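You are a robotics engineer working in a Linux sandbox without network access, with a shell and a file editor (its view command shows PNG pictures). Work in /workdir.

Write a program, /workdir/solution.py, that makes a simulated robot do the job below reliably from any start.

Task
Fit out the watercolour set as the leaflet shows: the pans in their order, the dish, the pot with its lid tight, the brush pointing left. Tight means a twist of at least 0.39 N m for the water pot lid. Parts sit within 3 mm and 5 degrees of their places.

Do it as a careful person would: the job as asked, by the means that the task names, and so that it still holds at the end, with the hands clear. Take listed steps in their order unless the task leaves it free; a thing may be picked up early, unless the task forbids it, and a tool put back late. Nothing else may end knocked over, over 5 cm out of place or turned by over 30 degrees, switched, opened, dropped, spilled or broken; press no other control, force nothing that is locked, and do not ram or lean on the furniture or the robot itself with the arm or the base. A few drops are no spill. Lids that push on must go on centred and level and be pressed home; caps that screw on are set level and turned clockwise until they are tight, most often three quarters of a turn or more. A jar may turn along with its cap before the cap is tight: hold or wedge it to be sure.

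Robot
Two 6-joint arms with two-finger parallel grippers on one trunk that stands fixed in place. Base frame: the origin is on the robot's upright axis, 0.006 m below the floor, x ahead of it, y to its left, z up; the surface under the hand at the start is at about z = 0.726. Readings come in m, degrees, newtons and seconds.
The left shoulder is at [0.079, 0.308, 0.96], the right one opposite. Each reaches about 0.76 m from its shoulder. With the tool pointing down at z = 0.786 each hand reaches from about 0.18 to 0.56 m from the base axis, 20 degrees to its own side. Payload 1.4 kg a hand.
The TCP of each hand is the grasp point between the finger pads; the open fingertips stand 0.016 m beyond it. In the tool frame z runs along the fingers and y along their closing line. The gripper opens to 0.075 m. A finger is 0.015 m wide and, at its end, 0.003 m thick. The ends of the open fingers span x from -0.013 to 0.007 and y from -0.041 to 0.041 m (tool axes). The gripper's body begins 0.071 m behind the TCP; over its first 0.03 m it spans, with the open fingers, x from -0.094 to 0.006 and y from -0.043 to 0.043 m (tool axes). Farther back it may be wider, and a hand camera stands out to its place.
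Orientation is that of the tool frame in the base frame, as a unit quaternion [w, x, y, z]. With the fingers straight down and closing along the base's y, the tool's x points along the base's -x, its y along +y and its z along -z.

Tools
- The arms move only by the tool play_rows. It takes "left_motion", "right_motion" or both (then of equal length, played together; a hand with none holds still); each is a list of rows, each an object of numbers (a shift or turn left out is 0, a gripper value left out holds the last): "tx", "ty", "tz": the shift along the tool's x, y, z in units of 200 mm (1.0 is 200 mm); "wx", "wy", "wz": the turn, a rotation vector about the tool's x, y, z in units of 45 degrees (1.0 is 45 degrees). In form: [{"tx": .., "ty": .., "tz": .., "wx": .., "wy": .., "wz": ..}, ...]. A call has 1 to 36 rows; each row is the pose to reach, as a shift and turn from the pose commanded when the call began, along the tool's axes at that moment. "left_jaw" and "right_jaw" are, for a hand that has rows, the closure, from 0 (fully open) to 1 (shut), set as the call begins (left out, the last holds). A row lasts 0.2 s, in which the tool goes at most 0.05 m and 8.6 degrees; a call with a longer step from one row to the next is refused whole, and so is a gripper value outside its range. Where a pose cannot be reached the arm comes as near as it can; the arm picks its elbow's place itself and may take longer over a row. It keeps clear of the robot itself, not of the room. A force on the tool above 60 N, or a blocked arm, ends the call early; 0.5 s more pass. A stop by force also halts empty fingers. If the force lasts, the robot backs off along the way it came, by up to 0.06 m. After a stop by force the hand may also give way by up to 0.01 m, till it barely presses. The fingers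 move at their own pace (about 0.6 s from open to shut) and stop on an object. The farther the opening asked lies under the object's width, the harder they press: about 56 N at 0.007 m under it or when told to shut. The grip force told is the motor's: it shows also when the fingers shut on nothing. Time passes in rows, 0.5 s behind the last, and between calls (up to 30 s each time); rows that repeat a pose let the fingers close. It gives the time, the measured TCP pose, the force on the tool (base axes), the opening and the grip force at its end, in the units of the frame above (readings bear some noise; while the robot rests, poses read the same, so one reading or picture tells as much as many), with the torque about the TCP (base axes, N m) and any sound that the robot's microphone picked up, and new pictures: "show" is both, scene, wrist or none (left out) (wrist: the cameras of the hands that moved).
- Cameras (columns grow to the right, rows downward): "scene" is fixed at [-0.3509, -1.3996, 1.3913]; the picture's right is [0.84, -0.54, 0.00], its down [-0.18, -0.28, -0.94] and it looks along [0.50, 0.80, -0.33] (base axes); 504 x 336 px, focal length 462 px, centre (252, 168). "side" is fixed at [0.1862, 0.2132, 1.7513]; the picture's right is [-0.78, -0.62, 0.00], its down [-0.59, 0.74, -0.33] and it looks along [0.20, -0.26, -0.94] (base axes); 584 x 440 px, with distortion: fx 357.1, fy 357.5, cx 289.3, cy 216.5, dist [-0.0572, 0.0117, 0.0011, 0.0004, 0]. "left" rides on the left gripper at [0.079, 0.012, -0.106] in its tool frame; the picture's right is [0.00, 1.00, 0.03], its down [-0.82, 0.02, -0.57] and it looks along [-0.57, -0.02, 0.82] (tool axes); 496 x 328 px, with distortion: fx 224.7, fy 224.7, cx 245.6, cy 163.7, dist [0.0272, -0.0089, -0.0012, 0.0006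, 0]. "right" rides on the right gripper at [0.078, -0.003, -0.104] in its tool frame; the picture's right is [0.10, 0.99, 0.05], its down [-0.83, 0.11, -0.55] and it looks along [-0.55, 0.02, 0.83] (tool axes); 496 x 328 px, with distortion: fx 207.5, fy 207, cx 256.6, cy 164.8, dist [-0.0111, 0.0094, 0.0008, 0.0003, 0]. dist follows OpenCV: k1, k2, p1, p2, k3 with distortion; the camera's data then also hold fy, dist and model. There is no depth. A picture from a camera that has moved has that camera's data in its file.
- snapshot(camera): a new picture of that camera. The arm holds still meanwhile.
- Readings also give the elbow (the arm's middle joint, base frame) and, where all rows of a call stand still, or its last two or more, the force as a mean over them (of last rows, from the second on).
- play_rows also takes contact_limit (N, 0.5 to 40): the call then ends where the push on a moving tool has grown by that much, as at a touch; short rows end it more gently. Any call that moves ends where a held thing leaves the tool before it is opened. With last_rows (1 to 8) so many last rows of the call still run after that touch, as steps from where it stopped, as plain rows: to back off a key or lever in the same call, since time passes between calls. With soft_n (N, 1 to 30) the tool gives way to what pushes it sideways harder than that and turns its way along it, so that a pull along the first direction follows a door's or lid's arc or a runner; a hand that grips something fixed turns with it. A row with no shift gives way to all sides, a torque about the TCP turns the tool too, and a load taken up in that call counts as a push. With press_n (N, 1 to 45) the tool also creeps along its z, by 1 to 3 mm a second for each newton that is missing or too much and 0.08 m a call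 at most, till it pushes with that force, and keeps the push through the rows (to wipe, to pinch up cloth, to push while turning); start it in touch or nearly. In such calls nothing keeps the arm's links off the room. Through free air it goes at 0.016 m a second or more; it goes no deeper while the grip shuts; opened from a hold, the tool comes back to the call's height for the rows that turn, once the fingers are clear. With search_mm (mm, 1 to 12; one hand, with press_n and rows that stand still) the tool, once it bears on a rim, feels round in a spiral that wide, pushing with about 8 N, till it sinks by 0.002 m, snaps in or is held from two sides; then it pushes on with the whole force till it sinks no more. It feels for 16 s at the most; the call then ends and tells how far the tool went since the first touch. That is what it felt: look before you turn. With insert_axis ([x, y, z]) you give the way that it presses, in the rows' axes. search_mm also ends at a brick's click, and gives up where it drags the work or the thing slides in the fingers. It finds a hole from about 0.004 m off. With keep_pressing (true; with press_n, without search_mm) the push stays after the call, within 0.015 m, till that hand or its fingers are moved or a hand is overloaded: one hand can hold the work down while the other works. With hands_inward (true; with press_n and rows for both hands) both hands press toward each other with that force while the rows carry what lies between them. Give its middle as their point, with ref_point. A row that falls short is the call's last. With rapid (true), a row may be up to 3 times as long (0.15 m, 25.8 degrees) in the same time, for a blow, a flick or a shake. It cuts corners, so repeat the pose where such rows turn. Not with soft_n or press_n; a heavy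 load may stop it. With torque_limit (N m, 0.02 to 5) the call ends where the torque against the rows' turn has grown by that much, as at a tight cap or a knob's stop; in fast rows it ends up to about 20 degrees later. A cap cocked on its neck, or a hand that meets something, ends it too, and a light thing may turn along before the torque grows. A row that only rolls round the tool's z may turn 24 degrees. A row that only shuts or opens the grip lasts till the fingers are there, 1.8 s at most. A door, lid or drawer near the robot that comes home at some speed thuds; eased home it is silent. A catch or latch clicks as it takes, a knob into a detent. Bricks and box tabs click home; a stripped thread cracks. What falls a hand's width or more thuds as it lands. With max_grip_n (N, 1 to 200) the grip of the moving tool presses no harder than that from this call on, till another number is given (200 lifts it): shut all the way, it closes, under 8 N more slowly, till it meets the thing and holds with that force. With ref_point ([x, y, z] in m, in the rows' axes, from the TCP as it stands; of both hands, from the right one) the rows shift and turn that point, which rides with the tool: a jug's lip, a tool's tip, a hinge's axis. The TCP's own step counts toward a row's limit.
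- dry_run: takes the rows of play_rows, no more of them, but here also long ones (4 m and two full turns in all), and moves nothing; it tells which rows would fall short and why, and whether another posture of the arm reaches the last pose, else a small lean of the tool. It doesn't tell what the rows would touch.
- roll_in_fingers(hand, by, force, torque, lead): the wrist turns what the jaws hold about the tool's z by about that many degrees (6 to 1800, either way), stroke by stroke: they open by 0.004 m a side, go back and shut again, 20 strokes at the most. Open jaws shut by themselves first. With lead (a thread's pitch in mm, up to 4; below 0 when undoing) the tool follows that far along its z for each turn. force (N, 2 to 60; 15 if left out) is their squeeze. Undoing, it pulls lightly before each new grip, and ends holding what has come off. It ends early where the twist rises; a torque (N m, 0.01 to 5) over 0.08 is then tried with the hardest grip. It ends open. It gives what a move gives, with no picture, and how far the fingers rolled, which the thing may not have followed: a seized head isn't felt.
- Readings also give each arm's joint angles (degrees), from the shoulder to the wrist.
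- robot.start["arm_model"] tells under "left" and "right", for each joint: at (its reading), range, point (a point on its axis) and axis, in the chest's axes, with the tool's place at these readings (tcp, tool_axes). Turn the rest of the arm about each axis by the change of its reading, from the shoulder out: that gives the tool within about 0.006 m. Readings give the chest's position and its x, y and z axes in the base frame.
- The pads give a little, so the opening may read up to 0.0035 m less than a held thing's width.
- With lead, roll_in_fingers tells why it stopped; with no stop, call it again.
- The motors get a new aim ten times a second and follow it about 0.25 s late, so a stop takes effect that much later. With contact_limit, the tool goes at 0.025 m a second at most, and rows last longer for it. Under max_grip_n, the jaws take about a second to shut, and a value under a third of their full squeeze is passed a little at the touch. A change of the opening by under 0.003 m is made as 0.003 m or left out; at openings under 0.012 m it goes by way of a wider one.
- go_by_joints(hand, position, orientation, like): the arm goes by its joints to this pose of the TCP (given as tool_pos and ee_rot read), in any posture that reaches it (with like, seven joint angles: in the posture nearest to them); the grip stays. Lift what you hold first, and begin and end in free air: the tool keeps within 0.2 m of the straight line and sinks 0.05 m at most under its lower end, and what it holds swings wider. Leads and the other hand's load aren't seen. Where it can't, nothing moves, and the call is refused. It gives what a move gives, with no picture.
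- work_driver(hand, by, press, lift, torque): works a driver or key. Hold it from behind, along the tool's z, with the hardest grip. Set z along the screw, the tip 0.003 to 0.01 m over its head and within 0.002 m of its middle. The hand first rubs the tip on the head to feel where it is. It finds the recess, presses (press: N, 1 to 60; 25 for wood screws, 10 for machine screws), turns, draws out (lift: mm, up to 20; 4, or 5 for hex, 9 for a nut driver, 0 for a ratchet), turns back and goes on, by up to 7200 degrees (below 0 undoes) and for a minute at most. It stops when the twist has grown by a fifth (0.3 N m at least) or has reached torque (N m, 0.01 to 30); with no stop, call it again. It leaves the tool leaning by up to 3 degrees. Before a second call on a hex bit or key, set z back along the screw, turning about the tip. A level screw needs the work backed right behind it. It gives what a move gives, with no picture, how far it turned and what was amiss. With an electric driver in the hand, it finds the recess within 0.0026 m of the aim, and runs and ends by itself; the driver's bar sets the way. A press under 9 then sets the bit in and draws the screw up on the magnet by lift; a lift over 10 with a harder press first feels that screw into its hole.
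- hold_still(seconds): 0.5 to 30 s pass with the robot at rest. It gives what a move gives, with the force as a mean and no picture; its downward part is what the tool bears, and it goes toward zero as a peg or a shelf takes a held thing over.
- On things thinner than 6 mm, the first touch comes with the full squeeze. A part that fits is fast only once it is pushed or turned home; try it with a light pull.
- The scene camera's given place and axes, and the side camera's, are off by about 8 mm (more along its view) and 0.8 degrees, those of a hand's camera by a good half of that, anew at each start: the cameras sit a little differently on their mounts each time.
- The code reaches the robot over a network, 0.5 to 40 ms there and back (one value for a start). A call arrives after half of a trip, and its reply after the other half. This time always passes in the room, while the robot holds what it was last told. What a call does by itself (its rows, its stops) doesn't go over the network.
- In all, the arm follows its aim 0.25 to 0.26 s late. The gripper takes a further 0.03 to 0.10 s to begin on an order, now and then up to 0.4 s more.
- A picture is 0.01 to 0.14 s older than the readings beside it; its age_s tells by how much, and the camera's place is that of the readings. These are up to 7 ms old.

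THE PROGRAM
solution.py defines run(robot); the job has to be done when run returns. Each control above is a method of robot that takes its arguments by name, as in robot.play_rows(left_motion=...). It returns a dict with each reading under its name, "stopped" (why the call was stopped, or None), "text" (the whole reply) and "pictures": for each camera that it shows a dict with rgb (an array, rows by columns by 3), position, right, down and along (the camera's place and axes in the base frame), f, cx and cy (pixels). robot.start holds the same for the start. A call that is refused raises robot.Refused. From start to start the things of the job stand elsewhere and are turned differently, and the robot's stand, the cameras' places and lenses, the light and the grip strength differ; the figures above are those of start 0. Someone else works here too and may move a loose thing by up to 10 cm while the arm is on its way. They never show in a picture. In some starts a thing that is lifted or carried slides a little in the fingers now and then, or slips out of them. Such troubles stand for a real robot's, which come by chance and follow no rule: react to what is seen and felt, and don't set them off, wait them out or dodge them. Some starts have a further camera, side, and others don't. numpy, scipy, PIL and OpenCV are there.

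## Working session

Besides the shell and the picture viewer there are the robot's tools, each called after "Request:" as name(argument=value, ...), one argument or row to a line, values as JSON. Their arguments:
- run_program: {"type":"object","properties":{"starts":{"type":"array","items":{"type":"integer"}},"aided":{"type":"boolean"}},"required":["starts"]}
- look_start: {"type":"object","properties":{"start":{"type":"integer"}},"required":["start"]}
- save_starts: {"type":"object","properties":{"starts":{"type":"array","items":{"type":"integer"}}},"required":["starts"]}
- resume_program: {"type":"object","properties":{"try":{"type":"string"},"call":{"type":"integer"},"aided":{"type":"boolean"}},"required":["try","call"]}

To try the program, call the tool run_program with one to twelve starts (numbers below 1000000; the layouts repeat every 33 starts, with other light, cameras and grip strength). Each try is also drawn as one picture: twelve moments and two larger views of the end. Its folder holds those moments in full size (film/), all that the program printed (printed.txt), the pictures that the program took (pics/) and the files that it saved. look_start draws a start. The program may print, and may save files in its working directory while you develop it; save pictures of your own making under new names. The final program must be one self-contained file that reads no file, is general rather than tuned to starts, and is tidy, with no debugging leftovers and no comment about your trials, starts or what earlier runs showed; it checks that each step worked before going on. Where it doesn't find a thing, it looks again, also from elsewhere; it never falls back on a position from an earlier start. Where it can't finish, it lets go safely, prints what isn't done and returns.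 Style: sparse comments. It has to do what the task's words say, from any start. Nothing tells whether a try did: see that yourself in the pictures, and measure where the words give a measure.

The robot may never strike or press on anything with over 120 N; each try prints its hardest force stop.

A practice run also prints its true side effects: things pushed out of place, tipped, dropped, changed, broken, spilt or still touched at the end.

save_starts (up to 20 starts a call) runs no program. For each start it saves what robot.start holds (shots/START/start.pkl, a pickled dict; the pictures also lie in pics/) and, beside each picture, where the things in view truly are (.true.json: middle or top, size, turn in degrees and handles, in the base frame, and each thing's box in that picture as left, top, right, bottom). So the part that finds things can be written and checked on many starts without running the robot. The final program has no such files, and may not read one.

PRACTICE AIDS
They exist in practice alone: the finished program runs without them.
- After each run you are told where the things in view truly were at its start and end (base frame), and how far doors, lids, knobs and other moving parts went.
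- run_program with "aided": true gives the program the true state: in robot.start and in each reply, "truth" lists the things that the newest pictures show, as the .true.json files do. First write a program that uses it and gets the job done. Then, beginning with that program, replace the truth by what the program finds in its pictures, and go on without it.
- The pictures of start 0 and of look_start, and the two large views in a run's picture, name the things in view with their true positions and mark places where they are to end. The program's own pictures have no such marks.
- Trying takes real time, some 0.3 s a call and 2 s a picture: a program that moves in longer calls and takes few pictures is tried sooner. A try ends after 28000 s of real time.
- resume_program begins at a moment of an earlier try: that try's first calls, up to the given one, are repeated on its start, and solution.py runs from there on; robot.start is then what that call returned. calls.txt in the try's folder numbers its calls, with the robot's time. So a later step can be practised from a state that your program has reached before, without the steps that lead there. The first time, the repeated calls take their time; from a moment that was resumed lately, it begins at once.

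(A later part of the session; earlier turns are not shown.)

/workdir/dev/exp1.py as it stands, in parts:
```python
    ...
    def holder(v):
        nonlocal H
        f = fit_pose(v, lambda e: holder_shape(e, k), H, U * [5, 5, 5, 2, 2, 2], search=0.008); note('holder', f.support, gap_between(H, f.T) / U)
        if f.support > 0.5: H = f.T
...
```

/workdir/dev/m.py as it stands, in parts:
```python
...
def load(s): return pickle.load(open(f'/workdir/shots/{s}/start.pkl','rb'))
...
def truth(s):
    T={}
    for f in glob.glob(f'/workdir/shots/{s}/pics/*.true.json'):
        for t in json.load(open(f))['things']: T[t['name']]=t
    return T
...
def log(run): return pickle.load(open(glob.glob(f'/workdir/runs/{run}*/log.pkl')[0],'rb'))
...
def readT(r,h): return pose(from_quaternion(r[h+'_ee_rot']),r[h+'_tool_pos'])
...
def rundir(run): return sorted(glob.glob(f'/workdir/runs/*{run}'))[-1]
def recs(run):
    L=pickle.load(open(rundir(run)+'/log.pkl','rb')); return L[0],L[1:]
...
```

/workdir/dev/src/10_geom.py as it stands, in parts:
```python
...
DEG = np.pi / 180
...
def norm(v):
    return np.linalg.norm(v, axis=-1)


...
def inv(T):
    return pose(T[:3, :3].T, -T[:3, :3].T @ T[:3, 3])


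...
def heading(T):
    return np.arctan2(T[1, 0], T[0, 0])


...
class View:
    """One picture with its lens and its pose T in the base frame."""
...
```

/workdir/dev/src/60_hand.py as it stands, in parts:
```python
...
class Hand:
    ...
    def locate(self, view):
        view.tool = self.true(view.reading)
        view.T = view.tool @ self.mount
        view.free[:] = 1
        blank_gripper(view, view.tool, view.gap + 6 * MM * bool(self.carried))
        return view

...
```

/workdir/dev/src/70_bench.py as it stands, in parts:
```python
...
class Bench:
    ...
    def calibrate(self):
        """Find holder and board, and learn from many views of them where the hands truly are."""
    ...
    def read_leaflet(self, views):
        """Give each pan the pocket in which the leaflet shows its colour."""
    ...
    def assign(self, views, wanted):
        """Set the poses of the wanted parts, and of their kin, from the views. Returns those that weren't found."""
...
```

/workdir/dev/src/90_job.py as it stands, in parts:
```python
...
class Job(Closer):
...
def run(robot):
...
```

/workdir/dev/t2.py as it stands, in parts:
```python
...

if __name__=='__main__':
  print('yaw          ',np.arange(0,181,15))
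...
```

```bash
cd /workdir/runs; cat 022_start10/calls.txt | awk '{printf "%s:%s:%s ", $1,$2,substr($4,1,1)}' | cut -c1-3000; echo; ls 022_start10/pics | tail -8; ls -la 022_start10; grep -n "plan\|leaflet" 022_start0/notes.txt | head -3; grep "real time" 022_start*/notes.txt; for s in 0 1 2 3 4 5 6 9 11; do tail -1 022_start$s/calls.txt; done
```

```text
1:4.8:p 2:8.2:p 3:8.2:s 4:9.2:p 5:9.2:s 6:10.1:p 7:10.2:s 8:11.1:p 9:14.7:p 10:14.7:s 11:15.7:p 12:15.7:s 13:16.7:p 14:16.7:s 15:17.7:p 16:21.0:p 17:21.1:s 18:22.0:p 19:22.1:s 20:23.0:p 21:23.0:s 22:24.0:p 23:27.0:p 24:27.0:s 25:27.9:p 26:28.0:s 27:28.9:p 28:29.0:s 29:29.9:p 30:33.1:p 31:33.1:s 32:34.1:p 33:34.1:s 34:35.1:p 35:35.1:s 36:36.0:p 37:39.0:p 38:39.1:s 39:44.4:p 40:47.0:p 41:47.0:s 42:50.6:p 43:50.7:s 44:51.6:p 45:51.6:s 46:52.6:p 47:52.6:s 48:53.6:p 49:57.0:p 50:57.0:s 51:57.9:p 52:58.0:s 53:58.9:p 54:59.0:s 55:59.9:p 56:62.9:p 57:62.9:s 58:66.1:p 59:66.1:s 60:67.1:p 61:67.1:s 62:68.1:p 63:68.1:s 64:69.0:p 65:72.0:p 66:72.1:s 67:79.5:p 68:79.6:s 69:80.5:p 70:80.5:s 71:81.5:p 72:81.5:s 73:82.5:p 74:86.8:p 75:86.8:s 76:90.2:p 77:90.2:s 78:91.1:p 79:91.2:s 80:94.3:p 81:94.3:s 82:95.2:p 83:95.3:s 84:98.6:p 85:98.7:s 86:99.6:p 87:99.6:s 88:100.6:p 89:100.6:s 90:101.6:p 91:104.9:p 92:105.0:s 93:109.7:p 94:109.8:s 95:110.7:p 96:110.8:s 97:111.7:p 98:111.7:s 99:112.7:p 100:115.3:p 101:115.3:s 102:116.3:p 103:116.3:s 104:117.3:p 105:117.3:s 106:118.2:p 107:120.8:p 108:120.9:s 109:123.5:p 110:123.5:s 111:124.5:p 112:124.5:s 113:125.5:p 114:125.5:s 115:126.5:p 116:129.9:p 117:129.9:s 118:132.3:p 119:132.4:s 120:135.2:p 121:135.2:s 122:137.8:p 123:137.8:s 124:138.8:p 125:138.8:s 126:139.8:p 127:139.8:s 128:140.8:p 129:144.2:p 130:149.4:p 131:149.4:s 132:150.4:p 133:150.4:s 134:151.3:p 135:151.4:s 136:152.3:p 137:156.6:p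 138:156.6:s 139:157.6:p 140:157.6:s 141:158.6:p 142:158.6:s 143:159.5:p 144:163.0:p 145:163.0:s 146:164.0:p 147:164.0:s 148:164.9:p 149:165.0:s 150:165.9:p 151:168.9:p 152:169.0:s 153:169.9:p 154:170.0:s 155:170.9:p 156:171.0:s 157:171.9:p 158:175.4:p 159:175.4:s 160:176.3:p 161:176.4:s 162:177.3:p 163:177.4:s 164:178.3:p 165:181.8:p 166:181.8:s 167:186.3:p 168:186.3:s 169:188.9:p 170:189.0:s 171:191.6:p 172:191.6:s 173:192.6:p 174:192.6:s 175:193.6:p 176:193.6:s 177:194.6:p 178:197.4:p 179:197.4:s 180:198.4:p 181:198.4:s 182:199.3:p 183:199.4:s 184:200.3:p 185:203.7:p 186:203.8:s 187:204.7:p 188:204.8:s 189:205.7:p 190:205.7:s 191:206.7:p 192:209.1:p 193:209.1:s 194:210.1:p 195:210.1:s 196:211.1:p 197:211.1:s 198:212.1:p 199:214.7:p 200:214.7:s 201:215.7:p 202:215.7:s 203:216.7:p 204:216.7:s 205:217.6:p 206:220.2:p 207:220.3:s 

228_left.json
228_left.png
230_left.json
230_left.png
232_left.json
232_left.png
236_left.json
236_left.png
total 1980
drwxr-xr-x  4 agent agent    4096 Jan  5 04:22 .
drwxr-xr-x 66 agent agent    4096 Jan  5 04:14 ..
-rw-r--r--  1 agent agent    4264 Jan  1  1970 calls.txt
drwxr-xr-x  2 agent agent    4096 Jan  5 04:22 film
-rw-r--r--  1 agent agent 1891094 Jan  1  1970 film.png
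drwxr-xr-x  2 agent agent   12288 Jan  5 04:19 pics
-rw-r--r--  1 agent agent       0 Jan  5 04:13 printed.txt
-rw-r--r--  1 agent agent  101242 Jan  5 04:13 solution.py
1:#39 leaflet 7 [0 1 2 3 4 5 6 7]
14:#39 plan yellow pan 0.0341 0.00222 0.0319 0.0319 left pitch 10 width 40.9 False
51:#49 plan orange pan 0.0341 0.00222 0.0319 0.0319 left pitch 10 width 40.9 False
022_start0/notes.txt:#277 real time 2.94e+03 cpu 144
022_start1/notes.txt:#216 real time 2.43e+03 cpu 125
022_start11/notes.txt:#474 real time 4.14e+03 cpu 368
022_start2/notes.txt:#373 real time 3.72e+03 cpu 298
022_start3/notes.txt:#399 real time 3.75e+03 cpu 246
022_start4/notes.txt:#290 real time 3.47e+03 cpu 159
022_start5/notes.txt:#599 real time 4.94e+03 cpu 589
022_start6/notes.txt:#329 real time 3.42e+03 cpu 163
022_start9/notes.txt:#1177 real time 8.36e+03 cpu 907
1187 1505.5 s play_rows
904 1179.7 s play_rows
1828 2248.3 s play_rows
1645 2316.2 s play_rows
1616 1799.4 s play_rows
2625 3386.3 s play_rows
1380 1879.5 s play_rows
5767 7252.0 s play_rows
2125 2699.9 s play_rows
```

```bash
cd /workdir/runs; for s in 0 1 2 3 4 5 6 11; do echo == $s; grep "TROUBLE\|DONE\|CALL" 022_start$s/notes.txt | sed 's/DONE True/T/; s/DONE False/F/; s/DONE None/N/' | cut -c1-70 | awk '{ if ($2=="T"||$2=="F"||$2=="N") printf "%s", $2; else printf " [%s] ", $0}' | cut -c1-1500; echo; done
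```

```text
== 0
TTTTFFFF [#102 TROUBLE the blue pan doesn't go in] FFFF [#117 TROUBLE the blue pan doesn't go in] TTTTTTTTFT

== 1
TFTTTTTTTTTTTT [#202 TROUBLE the holder isn't where it was] 

== 2
 [#48 TROUBLE the yellow pan isn't where it was] TTTT [#109 TROUBLE the blue pan isn't where it was] T [#126 TROUBLE no way to bring the green pan to its place]  [#130 TROUBLE no way to bring the green pan to its place] T [#146 TROUBLE the black pan isn't where it was]  [#151 TROUBLE the black pan isn't where it was]  [#161 TROUBLE no way to bring the green pan to its place]  [#166 TROUBLE no way to bring the green pan to its place]  [#171 TROUBLE no way to bring the black pan to its place]  [#176 TROUBLE the black pan isn't where it was]  [#181 TROUBLE the green pan isn't where it was]  [#186 TROUBLE the green pan isn't where it was]  [#191 TROUBLE the black pan isn't where it was]  [#196 TROUBLE the black pan isn't where it was]  [#201 TROUBLE the green pan isn't where it was]  [#211 TROUBLE the green pan isn't where it was]  [#221 TROUBLE the black pan isn't where it was]  [#226 TROUBLE the black pan isn't where it was] TTTTT [#359 TROUBLE the holder isn't where it was] 

== 3
FFFF [#66 TROUBLE the yellow pan doesn't go in]  [#69 TROUBLE right hand: it fell short]  [#71 TROUBLE there is no room to put the yellow pan down]  [#74 TROUBLE the orange pan isn't where it was]  [#77 TROUBLE the orange pan isn't where it was]  [#92 CALL 407 play_rows None heard: thud] TTTTFF [#154 TROUBLE the holder isn't where it was] TT [#172 TROUBLE no way to bring the yellow pan to its place]  [#173 CALL 767 play_rows None right hand out of reach, approached as fa] T [#203 TROUBLE the yellow pan isn't where it was]  [#221 TROUBLE the yellow pan isn't where it was] TTTTTT [#318 TROUBLE the holder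 isn't where it was]  [#338 TROUBLE the orange pan isn't where it was]  [#344 TROUBLE the orange pan isn't where it was]  [#358 TROUBLE the fingers missed the orange pan]  [#370 TROUBLE the fingers missed the orange pan]  [#380 TROUBLE the fingers missed the orange pan]  [#384 TROUBLE no way to bring the orange pan to its place] 

== 4
FTFT [#66 TROUBLE the red pan isn't where it was] T [#82 TROUBLE the purple pan isn't where it was] TTTTTFFFF [#150 TROUBLE the dish doesn't go in] FFFF [#166 TROUBLE the dish doesn't go in] TTTTT [#273 TROUBLE the brush isn't where it was] 

== 5
T [#48 TROUBLE no way to bring the orange pan to its place]  [#49 CALL 223 play_rows None left hand out of reach, approached as far ]  [#50 CALL 225 play_rows None left hand out of reach, approached as far ]  [#89 TROUBLE not found: orange pan]  [#90 CALL 395 play_rows None left hand out of reach, approached as far ]  [#91 CALL 402 play_rows None left hand out of reach, approached as far ] FFTFTTTTT [#177 TROUBLE the orange pan isn't where it was]  [#221 TROUBLE not found: orange pan]  [#265 TROUBLE not found: orange pan]  [#309 TROUBLE not found: orange pan]  [#353 TROUBLE not found: orange pan]  [#397 TROUBLE not found: orange pan]  [#441 TROUBLE not found: orange pan] T [#465 TROUBLE the pot isn't where it was] TFFTTT

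== 6
FFFF [#61 TROUBLE the yellow pan doesn't go in] FFFF [#74 TROUBLE the yellow pan doesn't go in]  [#86 TROUBLE the orange pan isn't where it was] TTTTTTTTFFFF [#203 TROUBLE the yellow pan doesn't go in] TFFFF [#233 TROUBLE the dish doesn't go in] TTTTT [#313 TROUBLE the holder isn't where it was] 

== 11
 [#42 TROUBLE the yellow pan isn't where it was]  [#49 TROUBLE the yellow pan isn't where it was]  [#56 TROUBLE the orange pan isn't where it was]  [#63 TROUBLE the orange pan isn't where it was]  [#77 TROUBLE the red pan isn't where it was] TT [#94 TROUBLE the holder isn't where it was]  [#100 TROUBLE the blue pan isn't where it was]  [#108 TROUBLE the blue pan isn't where it was] FTFT [#143 TROUBLE the holder isn't where it was]  [#149 TROUBLE the black pan isn't where it was]  [#157 TROUBLE the black pan isn't where it was]  [#162 TROUBLE the yellow pan isn't where it was]  [#169 TROUBLE the yellow pan isn't where it was]  [#176 TROUBLE the orange pan isn't where it was]  [#189 TROUBLE the orange pan isn't where it was]  [#203 TROUBLE the blue pan isn't where it was]  [#210 TROUBLE the blue pan isn't where it was]  [#215 TROUBLE the black pan isn't where it was]  [#220 TROUBLE the black pan isn't where it was]  [#226 TROUBLE the yellow pan isn't where it was]  [#233 TROUBLE the yellow pan isn't where it was]  [#240 TROUBLE the orange pan isn't where it was]  [#247 TROUBLE the orange pan isn't where it was]  [#261 TROUBLE the blue pan isn't where it was]  [#269 TROUBLE the blue pan isn't where it was]  [#274 TROUBLE the black pan isn't where it was]  [#279 TROUBLE the black pan isn't where it was]  [#286 TROUBLE the yellow pan isn't where it was]  [#293 TROUBLE the yellow pan isn't where it was]  [#300 TROUBLE the orange pan isn't where it was]  [#307 TROUBLE the orange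 pan
```

```bash
cd /workdir/dev; cat m.py show.py; ls ../shots; cat ../runs/022_start10/pics/236_left.json | cut -c1-600; ls ../runs/022_start10/pics/*.png | wc -l; free -g
```

```text
import pickle, numpy as np, cv2, sys
def load(s): return pickle.load(open(f'/workdir/shots/{s}/start.pkl','rb'))
def save(n,im): cv2.imwrite(f'/workdir/dev/{n}.png',im[...,::-1] if im.ndim==3 else im)
def grid(ims,c):
    h=max(i.shape[0] for i in ims); w=max(i.shape[1] for i in ims)
    r=(len(ims)+c-1)//c
    o=np.zeros((r*h,c*w,3),np.uint8)
    for k,i in enumerate(ims):
        if i.ndim==2: i=np.dstack([i]*3)
        o[k//c*h:k//c*h+i.shape[0],k%c*w:k%c*w+i.shape[1]]=i
    return o
import json,glob
def truth(s):
    T={}
    for f in glob.glob(f'/workdir/shots/{s}/pics/*.true.json'):
        for t in json.load(open(f))['things']: T[t['name']]=t
    return T
np.set_printoptions(precision=3,suppress=True,linewidth=170)
def src(*names):
    return '\n\n'.join(open(f).read() for f in sorted(glob.glob('/workdir/dev/src/*.py')) if not names or any(n in f for n in names))
for _f in sorted(glob.glob('/workdir/dev/src/*.py')): exec(compile(open(_f).read(),_f,'exec'))
def log(run): return pickle.load(open(glob.glob(f'/workdir/runs/{run}*/log.pkl')[0],'rb'))
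def u8(a): return np.clip(a,0,255).astype(np.uint8)
def readT(r,h): return pose(from_quaternion(r[h+'_ee_rot']),r[h+'_tool_pos'])
def zoom(im,c,half,k,marks=(),gain=1.0):
    hx,hy=(half,half) if np.isscalar(half) else half
    M=np.array([[k,0,(hx-c[0])*k],[0,k,(hy-c[1])*k]],float)
    o=u8(cv2.warpAffine(im,M,(int(2*hx*k),int(2*hy*k)),flags=cv2.INTER_CUBIC)*gain)
    for uv,col in marks:
        for p in np.reshape(uv,(-1,2)):
            if np.abs(p).max()<5000: cv2.circle(o,tuple(np.rint((M@np.r_[p,1])*16).astype(int).tolist()),18,col,-1,cv2.LINE_AA,4)
    return o
def label(im,t):
    cv2.putText(im,str(t),(3,14),0,0.5,(0,0,0),3); cv2.putText(im,str(t),(3,14),0,0.5,(255,255,0),1); return im
def gridlines(im,xs,ys,step=0.01):
    for a,ax in ((xs,0),(ys,1)):
        for g in np.arange(np.ceil(min(a)/step),np.floor(max(a)/step)+1)*step:
            i=int(np.argmin(abs(a-g)))
            if ax==0: im[::4,i]=(255,0,0); cv2.putText(im,'%d'%round(g*1000),(i+1,10),0,0.35,(0,0,255))
            else: im[i,::4]=(255,0,0); cv2.putText(im,'%d'%round(g*1000),(1,i-1),0,0.35,(0,0,255))
    return im
U=np.array([MM]*3+[DEG]*3)
def calviews(run):
    L=log(run); out=[]
    for h in('left','right'):
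        rs=[r for r in L[1:] if r['hand']==h]
        op=[r for r in rs if r[h+'_finger_gap']>0.074]
        pic=dict(op[0]['pictures'][h]); pic['rgb']=u8(np.mean([r['pictures'][h]['rgb'] for r in op if r['tag']!='holder'],0))
        v=View(pic); v.T=inv(readT(op[0],h))@v.T; g=op[0][h+'_finger_gap']
        mv=np.array(list(itertools.product(*[np.arange(-10,11)*MM]*3)))
        T=shift(mv[sweep(v,finger_shape(g),np.eye(4),mv).argmax()])
        f=fit_pose(v,lambda e:finger_shape(g),T,U*[4,4,4,.3,.3,.3]); M=inv(f.T)@v.T
        for r in rs:
            u=View(r['pictures'][h]); u.tool=readT(r,h); u.T=u.tool@M; u.M=M; u.r=r; u.hand=h; u.tag=r['tag']; u.gap=r[h+'_finger_gap']
            blank_gripper(u,u.tool,u.gap); out.append(u)
    return L[0],out
def scale_of(s): return truth(s)['watercolour work board']['size'][0]/0.675
def rundir(run): return sorted(glob.glob(f'/workdir/runs/*{run}'))[-1]
def recs(run):
    L=pickle.load(open(rundir(run)+'/log.pkl','rb')); return L[0],L[1:]
def mkview(st,r):
    v=View(dict(st['pictures'][r['hand']],rgb=cv2.imdecode(r['png'],1))); v.T=r['T']; v.tool=r['tool']; v.gap=r['gap']; v.reading=r['reading']; blank_gripper(v,v.tool,v.gap); return v
def note(*a): pass
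def aligned_truth(s,H,k):
    TT=truth(s%33); t=TT['walnut paint holder']
    A=pose(rot(EZ*heading(H)),H[:3,3])@inv(pose(rot(EZ*t['yaw']*DEG),np.array(t['centre'])+EZ*3.7*k)); out={}
    for n,t in TT.items():
        if 'size' in t: out[n]=(A@pose(rot(EZ*t['yaw']*DEG),np.array(t['centre'])+EZ*t['size'][2]/2*('brush' not in n)),t['tilt'])
    return out
def replay(s):
    st,L=recs('010_start%d'%s); H,k=L[0]['H'],L[0]['k']
    class R: start=st
    hands={n:Hand(R,n) for n in('left','right')}; V=[]
    for r in L:
        v=mkview(st,r); h=v.hand=hands[r['hand']]; h.mount=r['mount']; v.eye=None; v.grazing=[]; V.append(v)
    return list(hands.values()),V,H,k
def calibrated(s):
    hands,V,H,k=replay(s); H,B,k,E=pickle.load(open('/workdir/dev/calib.pkl','rb'))[s]
    for h,e in zip(hands,E): h.errors=e
    return hands,[v.hand.locate(v) for v in V],H,B,k
def bench(s):
    hands,V,H,B,k=calibrated(s); b=Job(hands[0].robot); b.hands,b.holder,b.board,b.k=hands,H,B,k
    for v in V: v.found={}
    for h in hands: h.white=np.median([v.white for v in V[:12] if v.hand is h])
    return b,V
def partviews(run):
    st,L=recs(run); txt=open(rundir(run)+'/notes.txt').read().split('\n'); k=scale_of(int(run.split('start')[1])%33)*MM; out=[]
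    for l in txt:
        g=re.match(r'#(\d+) (\w+ pan|dish|pot|lid|brush) ([\d.]+) ',l)
        if g:
            r=L[int(g[1])]; v=mkview(st,r); v.i=int(g[1]); v.name=g[2]; v.k=k; v.fits=r['fits']; v.run=run; v.r=r
            v.held=r['reply'][r['hand']+'_finger_force']>8
            if v.held: v.free[:]=1; blank_gripper(v,v.tool,v.gap+6*MM)
            out.append(v)
    return out
def followed(run,pat='.'):
    """(view, job, part) for each logged follow, with the prior pose set"""
    st,L=recs(run); txt=open(rundir(run)+'/notes.txt').read().split('\n'); k=scale_of(int(run.split('start')[1])%33)*MM
    class R: start=st
    used={}; H=None; b0=Job(R); import copy
    Hs=[(i,f[2]) for i,r in enumerate(L) for f in r['fits'] if len(f[0])>200 and f[1]>0.75]
    for l in txt:
        g=re.match(r'#(\d+) (\w+ pan|dish|pot|lid|brush|closed pot|holder) ([\d.]+) ',l)
        if not g: continue
        i=int(g[1]); j=used.get(i,0); used[i]=j+2; r=L[i]
        if g[2]=='holder' or not re.search(pat,g[2]): continue
        v=mkview(st,r); v.i=i; v.r=r; v.old=float(g[3]); v.held=r['reply'][r['hand']+'_finger_force']>8
        if v.held: v.free[:]=1; blank_gripper(v,v.tool,v.gap+6*MM)
        b=copy.copy(b0); b.k=r.get('k',k); v.hand=b.hands[r['hand']=='right']
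        p=copy.copy([p for p in b.parts+[b.jar] if p.name==g[2]][0])
        if 'follow' in r:
            f=[f for f in r['follow'] if f['name']==g[2]][0]; p.T,v.oldT,b.holder,b.board,v.args=f['prior'],f['T'],f['holder'],f['board'],f['args']
        else:
            p.T=r['fits'][j][3]; v.oldT=r['fits'][j][2]; b.holder=[T for n,T in Hs if n<=i][-1]
        yield v,b,p
def drawfit(v,b,p,half=(70,55),z=2.2,T=None):
    T=p.T if T is None else T
    uv,_,seen=drawn(v,p.shape(apply(inv(T),v.T[:3,3]),b.k),T)
    return zoom(v.rgb,uv.mean(0),half,z,[(uv[seen][::2],(255,255,0))])
def drawok(v,b,p,half=(66,52),z=3,T=None):
    T=p.T if T is None else T
    model=p.shape(apply(inv(T),v.T[:3,3]),b.k); uv,n,seen=drawn(v,model,T)
    tg,_,s,c,_=find_edges(v,model,T,1.5); e=np.sum((tg-uv)*n,1)+BLEED*c; ok=(abs(e)<0.9)&(s>0.021)
    o=zoom(v.rgb,uv.mean(0),half,z,[(uv[seen&ok][::2],(0,255,0)),(uv[seen&~ok],(255,0,0))])
    return label(o,'%d %.2f'%(v.i,(ok&seen).sum()/max(1,seen.sum())))
# show.py RUN idx,idx,a-b [zoom half-width] [n = no marks] -> dev/a.png
from m import *
st,L=recs(sys.argv[1]); idx=[]
for t in sys.argv[2].split(','):
    a=[int(x) for x in t.split('-')]; idx+=range(a[0],a[-1]+1)
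z=int(sys.argv[3]) if len(sys.argv)>3 else 0; o=[]
cols=[(255,255,0),(0,255,255),(255,0,255),(0,255,0)]
for i in idx:
    if i>=len(L): break
    r=L[i]; v=mkview(st,r); mk=[(f[0],cols[j%4]) for j,f in enumerate(r['fits'][-4:])] if len(sys.argv)<5 else []
    o.append(label(zoom(v.rgb,v.project(apply(v.tool,[0,0,0.016])),(z,z*0.75),210/z,mk) if z else zoom(v.rgb,(248,150),(248,150),0.9,mk),'%d %s'%(i,r['hand'][0])))
save('a',grid(o,min(4,len(o))))
0
1
10
11
12
13
14
15
16
17
18
19
2
3
4
5
6
7
8
9
{"position": [0.1956, 0.357, 0.9843], "right": [-0.2132, 0.9769, 0.0121], "down": [0.8577, 0.1812, 0.4813], "along": [0.468, 0.113, -0.8765], "f": 225.8, "cx": 254.4, "cy": 169.4, "fy": 225.9, "dist": [0.0575, -0.016, -0.0003, -0.0014, 0], "model": "radial", "age_s": 0.024}
94
               total        used        free      shared  buff/cache   available
Mem:               3           0           3           0           0           3
Swap:              0           0           0
```

```bash
cd /workdir/dev; cat src/30_edges.py src/50_detect.py
```

```text
# ---------------------------------------------------------------- edge fitting
# An edge model has one row per sample: point, tangent, direction to the inner side,
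# the change of colour on going inward (zero: any), a label, and whether it is a glossy outline.

DARKER, LIGHTER, ANY = -np.ones(3) / 3, np.ones(3) / 3, np.zeros(3)
BLEED = 0.5  # Blur moves an edge toward its darker side, by about this many pixels at full contrast.


def edges(points, tangent, inward, change, label=0):
    out = np.zeros((len(points), 14))
    out[:, :3], out[:, 3:6], out[:, 6:9], out[:, 9:12], out[:, 12] = points, tangent, inward, change, label
    return out


def line(a, b, inward, change, step, label=0, trim=0.0):
    a, b = np.asarray(a, float), np.asarray(b, float)
    along, length = unit(b - a), norm(b - a) - 2 * trim
    n = max(1, int(round(length / step)))
    return edges(a + np.outer(trim + (np.arange(n) + 0.5) / n * length, along), along, inward, change, label)


def ring(centre, radius, change, n=36, label=0):
    a = np.arange(n) * 2 * np.pi / n
    out = np.column_stack([np.cos(a), np.sin(a), 0 * a])
    return edges(np.asarray(centre) + radius * out, np.cross(EZ, out), -out, change, label)


def rectangle(centre, hx, hy, change, step, label=0, trim=0.0):
    corners = np.asarray(centre) + np.array([[hx, hy, 0], [-hx, hy, 0], [-hx, -hy, 0], [hx, -hy, 0]])
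    return np.vstack([line(corners[i], corners[(i + 1) % 4], inward, change, step, label, trim)
                      for i, inward in enumerate((-EY, EX, EY, -EX))])


def facing(model, eye):
    """How squarely an upright outer wall at each sample faces the eye (below 0: away from it)."""
    return -np.sum(model[:, 6:9] * unit(eye - model[:, :3]), 1)


def scaled(model, k, origin=0.0):
    model = np.vstack(model) if isinstance(model, list) else model.copy()
    model[:, :3] = model[:, :3] * k + origin
    return model


def glossy(model, blur=1.0):
    """A glossy body mirrors the ground along its outline, so its width in a picture tells little."""
    return np.column_stack([model[:, :13], np.ones(len(model)) * blur])


def drawn(view, model, T):
    """Where the samples fall in the picture, their normals there, and which can be seen."""
    C = inv(view.T) @ T
    P = apply(C, model[:, :3])
    uv = view.lens(P)
    along = unit(view.lens(P + 1e-4 * model[:, 3:6] @ C[:3, :3].T) - uv)
    inward = view.lens(P + 1e-4 * model[:, 6:9] @ C[:3, :3].T) - uv
    normal = along[:, ::-1] * [1, -1]
    normal *= np.where(np.sum(normal * inward, 1) < 0, -1, 1)[:, None]
    return uv, normal, view.sees(uv, 3) & (P[:, 2] > 0.03)


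def find_edges(view, model, T, reach):
    """For each sample the likeliest edge along its normal, with that edge's strength and its step in brightness."""
    uv, normal, seen = drawn(view, model, T)
    steps = np.arange(-np.ceil(2 * reach) - 2, np.ceil(2 * reach) + 3) / 2
    grid = uv[:, None] + steps[:, None] * normal[:, None]
    side = normal[:, None, ::-1] * [1, -1]
    colour = sum(view.sample(grid + k * side) for k in (-1, 0, 1)) / 3
    change, steps = colour[:, 2:] - colour[:, :-2], steps[1:-1]
    response = np.where(model[:, 9:12].any(1)[:, None], np.einsum("nkc,nc->nk", change, model[:, 9:12]),
                        norm(change) / 1.7)
    response /= colour.mean((1, 2))[:, None] + 30
    left, mid, right = response[:, :-2], response[:, 1:-1], response[:, 2:]
    peaks = np.where((mid >= left) & (mid > right), np.maximum(mid, 0), 0)
    k = np.argmax(peaks * np.exp(-0.5 * (steps[1:-1] / (0.7 * reach)) ** 2), 1)
    i = np.arange(len(k))
    bend = np.minimum(left[i, k] - 2 * mid[i, k] + right[i, k], -1e-6)
    offset = steps[1:-1][k] + np.clip(0.25 * (left[i, k] - right[i, k]) / bend, -0.5, 0.5)
    target = uv + offset[:, None] * normal
    outer, inner = [view.sample(target + d * normal).mean(1) + 5 for d in (-1.5, 1.5)]
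    return target, normal, peaks[i, k] * seen, (inner - outer) / (inner + outer), seen


def sweep(view, model, T, moves):
    """How well the model matches the picture when shifted by each of the moves."""
    uv, normal, seen = drawn(view, model, T)
    near = (np.abs(uv - view.c) < [view.w * 0.62, view.h * 0.62]).all(1)
    near &= np.cumsum(near) % max(1, near.sum() // 130) == 0
    if near.sum() < 5:
        return np.zeros(len(moves))
    model, normal = model[near], normal[near]
    if not hasattr(view, "slopes"):
        soft = cv2.GaussianBlur(view.soft, (0, 0), 0.8)
        level = cv2.blur(soft.mean(2), (7, 7))[..., None] + 30
        view.slopes = [cv2.Sobel(soft, cv2.CV_32F, *d) / 8 / level for d in ((1, 0), (0, 1))]
    uv = view.project(apply(T, model[:, :3])[None] + moves[:, None])
    change = sum(view.sample(uv, view.slopes[k]) * normal[:, k, None].astype(np.float32) for k in (0, 1))
    response = np.where(model[:, 9:12].any(1), np.einsum("mnc,nc->mn", change, model[:, 9:12]), norm(change) / 2.5)
    return (np.tanh(response / 0.06) * view.sees(uv)).mean(1)


class Fit:
    def __init__(self, T, support=0.0, count=0, closeness=0.0, data=None):
        self.T, self.support, self.count, self.closeness, self.data = T, support, count, closeness, data


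def likely_starts(view, shape, T, search, turns, plane):
    """The few shifts within the plane, and turns, of T at which the shape matches best."""
    model = shape(apply(inv(T), view.T[:3, 3]))
    seen = drawn(view, model, T)[2]
    middle = apply(T, model[seen, :3].mean(0)) if seen.any() else T[:3, 3]
    step = max(1.5 * norm(middle - view.T[:3, 3]) / view.f[0], search / 16)
    span = np.arange(-np.ceil(search / step), np.ceil(search / step) + 1) * step
    moves = np.array([(x, y) for x in span for y in span if np.hypot(x, y) <= search + step / 2]) @ plane[:3, :2].T
    starts = [shift(middle) @ turn(EZ * a) @ shift(-middle) @ T for a in turns]
    scores = np.array([sweep(view, shape(apply(inv(start), view.T[:3, 3])), start, moves) for start in starts])
    score = scores.max(0) - 0.02 * (norm(moves) / search) ** 2
    least = score.max() - 0.35 * abs(score.max())
    for _ in range(3):
        if score.max() >= least:
            i = score.argmax()
            yield shift(moves[i]) @ starts[scores[:, i].argmax()]
            score[norm(moves - moves[i]) < 3.1 * step] = -np.inf


def pull_onto_edges(view, shape, T, prior, sigma, reaches):
    axes = block_diag(prior[:3, :3], prior[:3, :3], 1, 1)
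    weight_prior, usual = axes / np.r_[sigma, 0.1, 1.5] ** 2 @ axes.T, np.array([BLEED, 0])
    bias = usual
    for reach in reaches:
        model = shape(apply(inv(T), view.T[:3, 3]))
        target, normal, strength, contrast, seen = find_edges(view, model, T, reach)
        good = strength > 0.012
        if good.sum() < 8:
            return Fit(T)
        P, normal, target = model[good, :3], normal[good], target[good]
        trust, biased = np.minimum(strength[good] / 0.07, 1.0), np.column_stack([contrast, model[:, 13]])[good]
        for _ in range(4):
            W = apply(T, P)
            now = view.project(W)
            error = np.sum((target - now) * normal, 1) + biased @ bias
            J = np.column_stack([np.sum((view.project(W + 1e-5 * e) - now) * normal, 1) for e in np.eye(3)]) / 1e-5
            J = np.hstack([J, np.cross(W - T[:3, 3], J), -biased])
            w = trust / (1 + (error / (0.35 * reach)) ** 2) / 0.6 ** 2
            d = np.linalg.solve(J.T @ (J * w[:, None]) + weight_prior,
                                J.T @ (w * error) - weight_prior @ np.r_[gap_between(prior, T), bias - usual])
            T, bias = nudge(T, d), bias + d[6:]
        error = error - J @ d
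    agree = (np.abs(error) < 0.9) & (trust > 0.3)
    closeness = np.exp(-2 * error[agree] ** 2).sum() / seen.sum()
    return Fit(T, agree.sum() / seen.sum(), int(agree.sum()), closeness, (model[good], target, error, trust))


def closest(fits):
    return max(fits, key=lambda fit: fit.closeness * min(fit.count, 30))


def fit_pose(view, shape, T, sigma, search=0.0, turns=(0,), reaches=(3, 2, 1.5), plane=np.eye(4)):
    """Fit shape(eye), an edge model, to the picture; sigma tells how far its pose may lie from T, in T's axes."""
    starts = likely_starts(view, shape, T, search, turns, plane) if search else [T]
    return closest(pull_onto_edges(view, shape, start, T, sigma, reaches) for start in starts)
# ---------------------------------------------------------------- finding things

TABLE_X, TABLE_Y = np.arange(0.05, 0.9, 6 * MM), np.arange(-0.7, 0.7, 6 * MM)


def redness(image):
    return np.log((image[..., 0] + 8) / (image[..., 1] + 8))


def refine_holder(view, T, k, shape):
    """Pull the outline onto the picture from far off, then try the inner edges both ways round."""
    def outline(eye):
        model = holder_shape(eye, k)
        model = model[(model[:, 12] == 21) | (model[:, 12] == 20) & ~model[:, 9:12].any(1)]
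        model[:, 9:12] = (0.55, -1.0, 0.0)
        return model

    loose = spread(30, 5)
    T = fit_pose(view, outline, T, loose / 4, reaches=(14, 10, 7, 5)).T
    fits = [fit_pose(view, shape, T @ turn(EZ * a), loose, 8 * MM, reaches=(4, 3, 3, 2, 1.5)) for a in (0, np.pi)]
    return max(fits, key=lambda fit: fit.support)


def whole_holder(fit, seats=(8, 9)):
    """The empty round seats have to agree, or the fit could be a pocket off."""
    if fit.support < 0.68 or fit.count < 150:
        return False
    model, _, error, trust = fit.data
    return all(np.sum((model[:, 12] == seat) & (np.abs(error) < 0.9) & (trust > 0.3)) >= 12 for seat in seats)


def find_slabs(evidence, z, half):
    """Poses of a rectangle that covers the evidence, one for each direction, the best first."""
    cell = TABLE_X[1] - TABLE_X[0]
    n = int(norm(half) / cell) + 6
    X, Y = np.meshgrid(*[np.arange(-n, n + 1) * cell] * 2)
    found = []
    for a in np.arange(-90, 90, 4) * DEG:
        out = np.maximum(np.abs(X * np.cos(a) + Y * np.sin(a)) - half[0], np.abs(Y * np.cos(a) - X * np.sin(a)) - half[1])
        kernel = (out < 0) - 1.0 * ((out > 8 * MM) & (out < 32 * MM))
        score = cv2.filter2D(evidence.astype(np.float32), -1, kernel.astype(np.float32), borderType=cv2.BORDER_CONSTANT)
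        i, j = np.unravel_index(score.argmax(), score.shape)
        found.append((score[i, j] / np.abs(kernel).sum(), pose(rot(EZ * a), (TABLE_X[j], TABLE_Y[i], z))))
    return [T for score, T in sorted(found, key=lambda f: -f[0]) if score > 0.22]


def find_holder(view, z, k, shape, seats):
    image, valid = view.plan(shift(0, 0, z), TABLE_X, TABLE_Y)
    if valid.sum() < 500:
        return None
    red, light = redness(image), image.mean(2)
    pale = np.median(red[valid & (light >= np.percentile(light[valid], 92))])
    brown = np.clip((red - np.clip(pale, -0.05, 0.12) - 0.11) / 0.08, -1, 1) * valid
    fits = (refine_holder(view, T, k, shape) for T in find_slabs(brown, z, np.array([HOLDER_X, HOLDER_Y]) * k)[:3])
    return next((fit for fit in fits if whole_holder(fit, seats)), None)


def find_board(views, z, k):
    votes, count = 0, 0
    for view in views:
        image, valid = view.plan(shift(0, 0, z), TABLE_X, TABLE_Y)
        red, light = redness(image), image.mean(2)
        pale = (red > -0.1) & (red < 0.3) & (light > 0.72 * np.percentile(light * valid, 98))
        votes, count = votes + valid * (1.0 * pale - (red < -0.13)), count + valid
    return next(iter(find_slabs(votes / (count + 1), z, np.array([BOARD_X, BOARD_Y]) * k)), None)


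def board_rays(view, board, k):
    """A few lines of sight (camera axes) that graze the board's edges, each with its edge sample."""
    fit = fit_pose(view, lambda eye: board_shape(eye, k), board, np.r_[[6 * MM] * 3, [0.6 * DEG] * 3],
                   reaches=(12, 8, 5, 3, 2))
    if fit.count < 15:
        return []
    model, target, error, trust = fit.data
    out = []
    for inward in (EX, -EX, EY, -EY):
        good = np.flatnonzero((model[:, 6:9] @ inward > 0.5) & (np.abs(error) < 0.6) & (trust > 0.6))
        for i in good[[1, -2]] if len(good) > 9 else ():
            out.append((view.rays(target[i]) @ view.T[:3, :3], model[i, :3] / k, model[i, 3:6]))
    return out


def spots(view, model, plane, xs, ys, yaws, least, count):
    """The best places of a flat edge model in the picture laid onto a plane."""
    image, valid = view.plan(plane, xs, ys)
    change, cell = model[0, 9:12], xs[1] - xs[0]
    grey = cv2.GaussianBlur(image @ change.astype(np.float32), (0, 0), 0.7)
    level = cv2.blur(image.mean(2), (7, 7)) + 30
    gx, gy = [cv2.Sobel(grey, cv2.CV_32F, *d) / 8 / level * valid for d in ((1, 0), (0, 1))]
    size = np.sqrt(gx * gx + gy * gy + 0.012 ** 2)
    pad = int(norm(model[:, :2]).max() / cell) + 2
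    maps = [np.pad(cv2.dilate(np.maximum((gx * float(np.cos(a)) + gy * float(np.sin(a))) / size, 0) ** 4, None), pad)
            for a in np.arange(24) * 15 * DEG]
    scores = np.zeros((len(yaws),) + grey.shape, np.float32)
    for score, yaw in zip(scores, yaws):
        R = rot(EZ * yaw)
        for row in model[::max(1, len(model) // 32)]:
            x, y = np.rint(R[:2] @ row[:3] / cell).astype(int) + pad
            normal = R @ row[6:9] * np.sign(row[9:12] @ change)
            score += maps[round(np.arctan2(normal[1], normal[0]) / (15 * DEG)) % 24][y:y + len(ys), x:x + len(xs)]
    best = scores.max(0) / len(model[::max(1, len(model) // 32)])
    peaks = np.argwhere((best >= cv2.dilate(best, np.ones((15, 15)))) & (best > least))
    return [plane @ pose(rot(EZ * yaws[scores[:, i, j].argmax()]), (xs[j], ys[i], 0))
            for i, j in sorted(peaks, key=lambda p: -best[tuple(p)])[:count]]


def colours_at(view, T, points):
    uv = view.project(apply(T, points[:, :3]))
    return view.sample(uv)[view.sees(uv) | (view.sees(uv).sum() < 9)]


def looks_like_pan(view, T, k):
    paint = colours_at(view, T, rectangle((0, 0, 0), 6, 13, ANY, 3) * k)
    rim = colours_at(view, T, rectangle((0, 0, 0), PAN_X - 0.5, PAN_Y - 0.5, ANY, 3) * k).min(1)
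    return paint.std(0).mean() < 0.05 * view.white and np.percentile(rim, 65) > 0.5 * view.white


def looks_like_dish(view, T, k):
    glaze = colours_at(view, T, np.vstack([ring((0, 0, 0), r, ANY, 16) for r in (6, 15, 24)]) * k)
    return np.percentile(glaze.min(1), 15) > 0.4 * view.white and np.median(glaze.min(1) / glaze.max(1)) > 0.74


def looks_like_pot(view, T, k):
    red, green, blue = np.median(colours_at(view, T, np.vstack([ring((0, 0, z), 10, ANY, 16) for z in (0, -20)]) * k), 0)
    return min(green, blue) > 1.25 * red + 4 and 0.65 < (blue + 3) / (green + 3) < 1.5


def looks_like_lid(view, T, k):
    top = colours_at(view, T, np.vstack([ring((0, 0, 0), r, ANY, 16) for r in (6, 15)]) * k)
    return top.std(0).mean() < 0.05 * view.white and np.ptp(top.mean(0)) < 0.3 * top.mean() + 6


def looks_like_brush(view, T, k):
    handle, hair = [colours_at(view, T, line(a * EX, b * EX, EY, ANY, 1.5) * k) for a, b in ((-28, 80), (-84, -68))]
    hair = np.median(hair, 0)
    return np.percentile(redness(handle), 20) > max(0.25, redness(hair)) and hair.mean() < 0.55 * view.white


PAINTS = {"yellow": (1.0, 0.92, 0.38), "orange": (0.98, 0.62, 0.3), "red": (0.88, 0.22, 0.24),
          "purple": (0.6, 0.28, 0.74), "blue": (0.22, 0.4, 0.82), "green": (0.3, 0.7, 0.35),
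          "brown": (0.58, 0.34, 0.23), "black": (0.25, 0.25, 0.25)}


def paint_costs(tints):
    """How unlike each paint (rows) each of the tints (columns) is. A tint is a colour divided by white."""
    def features(c):
        chroma = c - c.mean(1, keepdims=True)
        return np.hstack([chroma / (norm(chroma)[:, None] + 0.1), c])
    return norm(features(np.array(list(PAINTS.values())))[:, None] - features(np.array(tints))) ** 2


def tint_of(view, T, k):
    paint = np.median(colours_at(view, T, rectangle((0, 0, 0), 6, 13, ANY, 3) * k), 0)
    return paint / view.hand.white


def sightings(view, part, ground, k):
    """Fits of all that looks like this part, standing on ground of about that height."""
    middle = view.on_plane((view.c[0], 0.4 * view.h), ground + max(part.height, 12) * k)
    span = np.arange(-180, 181) * np.clip(norm(middle - view.T[:3, 3]) / 200, 0.8 * MM, 1.6 * MM)
    flat = part.outline(EZ, k)
    yaws = np.arange(0, part.period, 3.5 / max(part.half)) if part.period else [0.0]
    found = []
    for T in spots(view, flat[flat[:, 12] == 0], shift(middle), span, span, yaws, 0.45, part.tries):
        fits = [fit_pose(view, lambda eye: part.outline(eye, k), start, spread(8, np.array([7, 7, 10])), max(part.half) * k / 4)
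                for start in part.guesses(view, T, k)]
        fit = max(fits, key=lambda fit: fit.count)
        whole = min(len(flat), len(part.outline(apply(inv(fit.T), view.T[:3, 3]), k)))
        if fit.count > 0.62 * whole and fit.support > 0.72 and part.check(view, fit.T, k):
            found.append(fit)
    return found


def read_panel(view, sheet):
    """The tints of the eight pans in the leaflet's view from above, left to right, if the picture shows it."""
    xs, ys = np.arange(-0.3, 0.42, 2.5 * MM), np.arange(-0.03, 0.3, 2.5 * MM)
    for k in (0.36 * MM, 0.33 * MM, 0.39 * MM):
        frame = scaled(rectangle((0, 0, 0), HOLDER_X, HOLDER_Y, DARKER, 9, 0, 6), k)
        for T in spots(view, frame, sheet, xs, ys, np.array([-4, 0, 4]) * DEG, 0.55, 4):
            fit = fit_pose(view, lambda eye: frame, T, np.r_[[20 * MM] * 3, [8 * DEG] * 3], reaches=(5, 3, 2, 1.5))
            pans = np.array([pocket_middle(i) for i in range(8)])
            uv = view.project(apply(fit.T, np.vstack([pans, [(*DISH_SEAT, 0), (*POT_SEAT, 0), (0, 0, 0)]]) * k))
            light = view.sample(uv).mean(1)
            if fit.count > 0.8 * len(frame) and view.sees(uv).all() and light[8] > 1.6 * max(light[9:]):
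                return np.mean([colours_at(view, fit.T, (pans + y * EY) * k) for y in (-8, 0, 8)], 0) / light[8]
    return None
```

```bash
cd /workdir/dev; cat > rp.py <<'E'
# replay the survey of a run from its pics:  rp.py RUN
from m import *
import m, time, resource, os
def survey_views(run):
    d=rundir(run); s=int(run.split('start')[1]); out=[]
    if os.path.exists(d+'/log.pkl'):
        st,L=recs(run)
        for r in L[:120]: out.append((r['hand'],dict(st['pictures'][r['hand']],rgb=cv2.imdecode(r['png'],1)),r['reading'],r['gap']))
        return st,out
    st=load(s); last=None
    for f in sorted(glob.glob(d+'/pics/*.png')):
        h=f.split('_')[-1][:-4]
        if h not in('left','right') or '/000_' in f: continue
        p=json.load(open(f[:-3]+'json')); p['rgb']=cv2.imread(f)[...,::-1].copy()
        M=inv(readT(st,h))@View(st['pictures'][h]).T; rd=View(p).T@inv(M)
        if out and out[-1][0]==h and norm(out[-1][2][:3,3]-rd[:3,3])<0.01: out.pop()
        out.append((h,p,rd,0.075))
    return st,out
def replay_job(run):
    st,S=survey_views(run)
    class R: start=st
    b=Job(R); it=iter(S)
    def tour(hand,poses):
        for T in poses:
            if T is None: continue
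            h,p,rd,g=next(it); assert h==hand.name
            v=View(p); v.hand,v.reading,v.gap=hand,rd,g; v.eye,v.grazing,v.found=None,[],{}
            yield hand.locate(v)
    b.tour=tour; b.n=len(S)
    return b
if __name__=='__main__':
    m.note=lambda *a: print(*a)
    b=replay_job(sys.argv[1]); print(b.n); t=time.time()
    mem=lambda tag: print(tag,round(time.time()-t),resource.getrusage(0).ru_maxrss//1024)
    V=b.calibrate(); mem('cal'); print(b.k,b.holder[:3,3],b.board[:3,3],heading(b.board)/DEG)
    b.read_leaflet(V); mem('leaf')
    print([p.name for p in b.assign(V,b.parts)]); mem('assign')
E
timeout 500 python3 rp.py 022_start10 2>&1 | cut -c1-160 | tail -30
```

```text
40
cal 9 372
0.0010301654639619324 [0.538 0.066 0.747] [0.573 0.032 0.725] 10.622446355974859
leaflet 14 [0 1 2 3 4 5 6 7]
leaf 11 372
assign yellow pan 0.19634156203973208 (np.float64(8.48648999811459), array([509.619, 287.639, 739.001]), array([1.192, 1.152, 0.58 ]))
assign orange pan 0.25298539767632555 (np.float64(5.786186902480594), array([362.954, 405.158, 729.935]), array([1.141, 0.857, 0.585]))
assign red pan 0.12678180439322848 (np.float64(13.565694833122578), array([564.874, 318.598, 739.001]), array([1.096, 0.251, 0.396]))
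assign purple pan 0.08756424435289827 (np.float64(17.714970596792085), array([361.504, 168.875, 729.935]), array([0.664, 0.361, 0.909]))
assign blue pan 0.09083520564437728 (np.float64(16.95986187338419), array([599.254, 220.307, 739.001]), array([0.28 , 0.535, 1.001]))
assign green pan 0.06677597813237227 (np.float64(20.69815852062118), array([431.422, 288.475, 739.001]), array([0.355, 0.87 , 0.376]))
assign brown pan 0.079955807995313 (np.float64(10.92625366941193), array([618.537, 292.073, 739.001]), array([0.699, 0.403, 0.313]))
assign black pan 0.027150531529180025 (np.float64(30.26282026518674), array([531.59 , 195.636, 739.001]), array([0.28 , 0.283, 0.272]))
assign dish 0.1092529587982023 (np.float64(4.491842112104635), array([ 536.57 , -216.181,  742.874]), array([0.896, 0.883, 0.808]))
assign pot 0.08059821856224594 (np.float64(6.44433327067422), array([ 542.159, -291.299,  774.644]), array([0.086, 0.292, 0.291]))
assign lid 0.119373480428186 (np.float64(4.026241991502916), array([ 629.631, -245.805,  737.898]), array([0.232, 0.233, 0.228]))
assign brush 0.4457258655344554 (np.float64(0.3461188734931491), array([ 717.063, -177.939,  739.928]), array([0.686, 0.469, 0.374]))
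['brush']
assign 65 475
```

```bash
cd /workdir/dev; timeout 500 python3 rp.py 022_start9 2>&1 | sed 's/np.float64//; s/array//g; s/\(\.[0-9][0-9]\)[0-9]*/\1/g' | cut -c1-130 | tail -18; python3 - <<'E'
from m import *
for n,t in truth(9).items():
    if 'size' in t: print(n[:22],np.array(t['centre'])*1000,t['yaw'],t['tilt'])
E
python3 show.py 022_start9 0-11
```

```text
0.00 [ 0.50 -0.07  0.75] [0.45 0.33 0.73] 42.0
The leaflet couldn't be read: the pans go in the order of the colour wheel.
leaflet 0 range(0, 8)
leaf 10 638
assign yellow pan 0.15 ((3.31), ([602.28, 322.06, 746.69]), ([1.06, 0.88 , 0.34]))
assign orange pan 0.24 ((4.22), ([488.08, 351.31, 746.69]), ([1.08, 0.82, 0.57]))
assign red pan 0.04 ((13.74), ([587.79, 193.02 , 746.69]), ([0.92, 0.24, 0.25]))
assign purple pan 0.08 ((17.47), ([377.87, 174.81, 737.94]), ([0.67, 0.32, 0.69 ]))
assign blue pan 0.08 ((12.74), ([562.68, 143.55 , 746.69]), ([0.29 , 0.39, 0.66 ]))
assign green pan 0.16 ((6.59), ([652.19, 214.96, 746.69]), ([0.32, 0.57, 0.25 ]))
assign brown pan 0.04 ((20.28), ([316.38, 230.13, 737.94]), ([0.67, 0.37, 0.24]))
assign black pan 0.21 ((10.84), ([637.95, 137.07, 746.69]), ([0.25, 0.20, 0.16]))
assign dish 0.18 ((2.23), ([ 399.84, -225.53,  741.68]), ([0.87, 0.83, 0.72]))
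assign pot 0.14 ((3.20), ([ 383.22 , -384.76 ,  772.37]), ([0.09, 0.23, 0.20]))
assign lid 0.07 ((7.16), ([ 467.41, -297.81,  736.87]), ([0.27, 0.24, 0.23 ]))
assign brush 0.03 ((15.70), ([ 589.15 , -282.70,  738.83]), ([0.83 , 0.55, 0.42]))
[]
assign 66 649
walnut paint holder [510. -80. 754.] 71.0 0
yellow paint pan [621. 319. 735.] -138.0 0
orange paint pan [502. 348. 735.] -12.0 0
red paint pan [598. 189. 744.] -31.0 0
purple paint pan [389. 171. 735.] -109.0 0
blue paint pan [574. 139. 744.] -109.0 0
green paint pan [664. 211. 744.] 82.0 0
brown paint pan [328. 226. 735.] 88.0 0
black paint pan [650. 133. 744.] -94.0 0
mixing dish [ 400. -227.  746.] 115.0 0
water pot [ 387. -387.  752.] -86.0 0
red paint brush [ 589. -284.  752.] 77.0 0
water pot lid [ 468. -298.  743.] -77.0 0
watercolour work board [543. -41. 740.] -103.0 0
```

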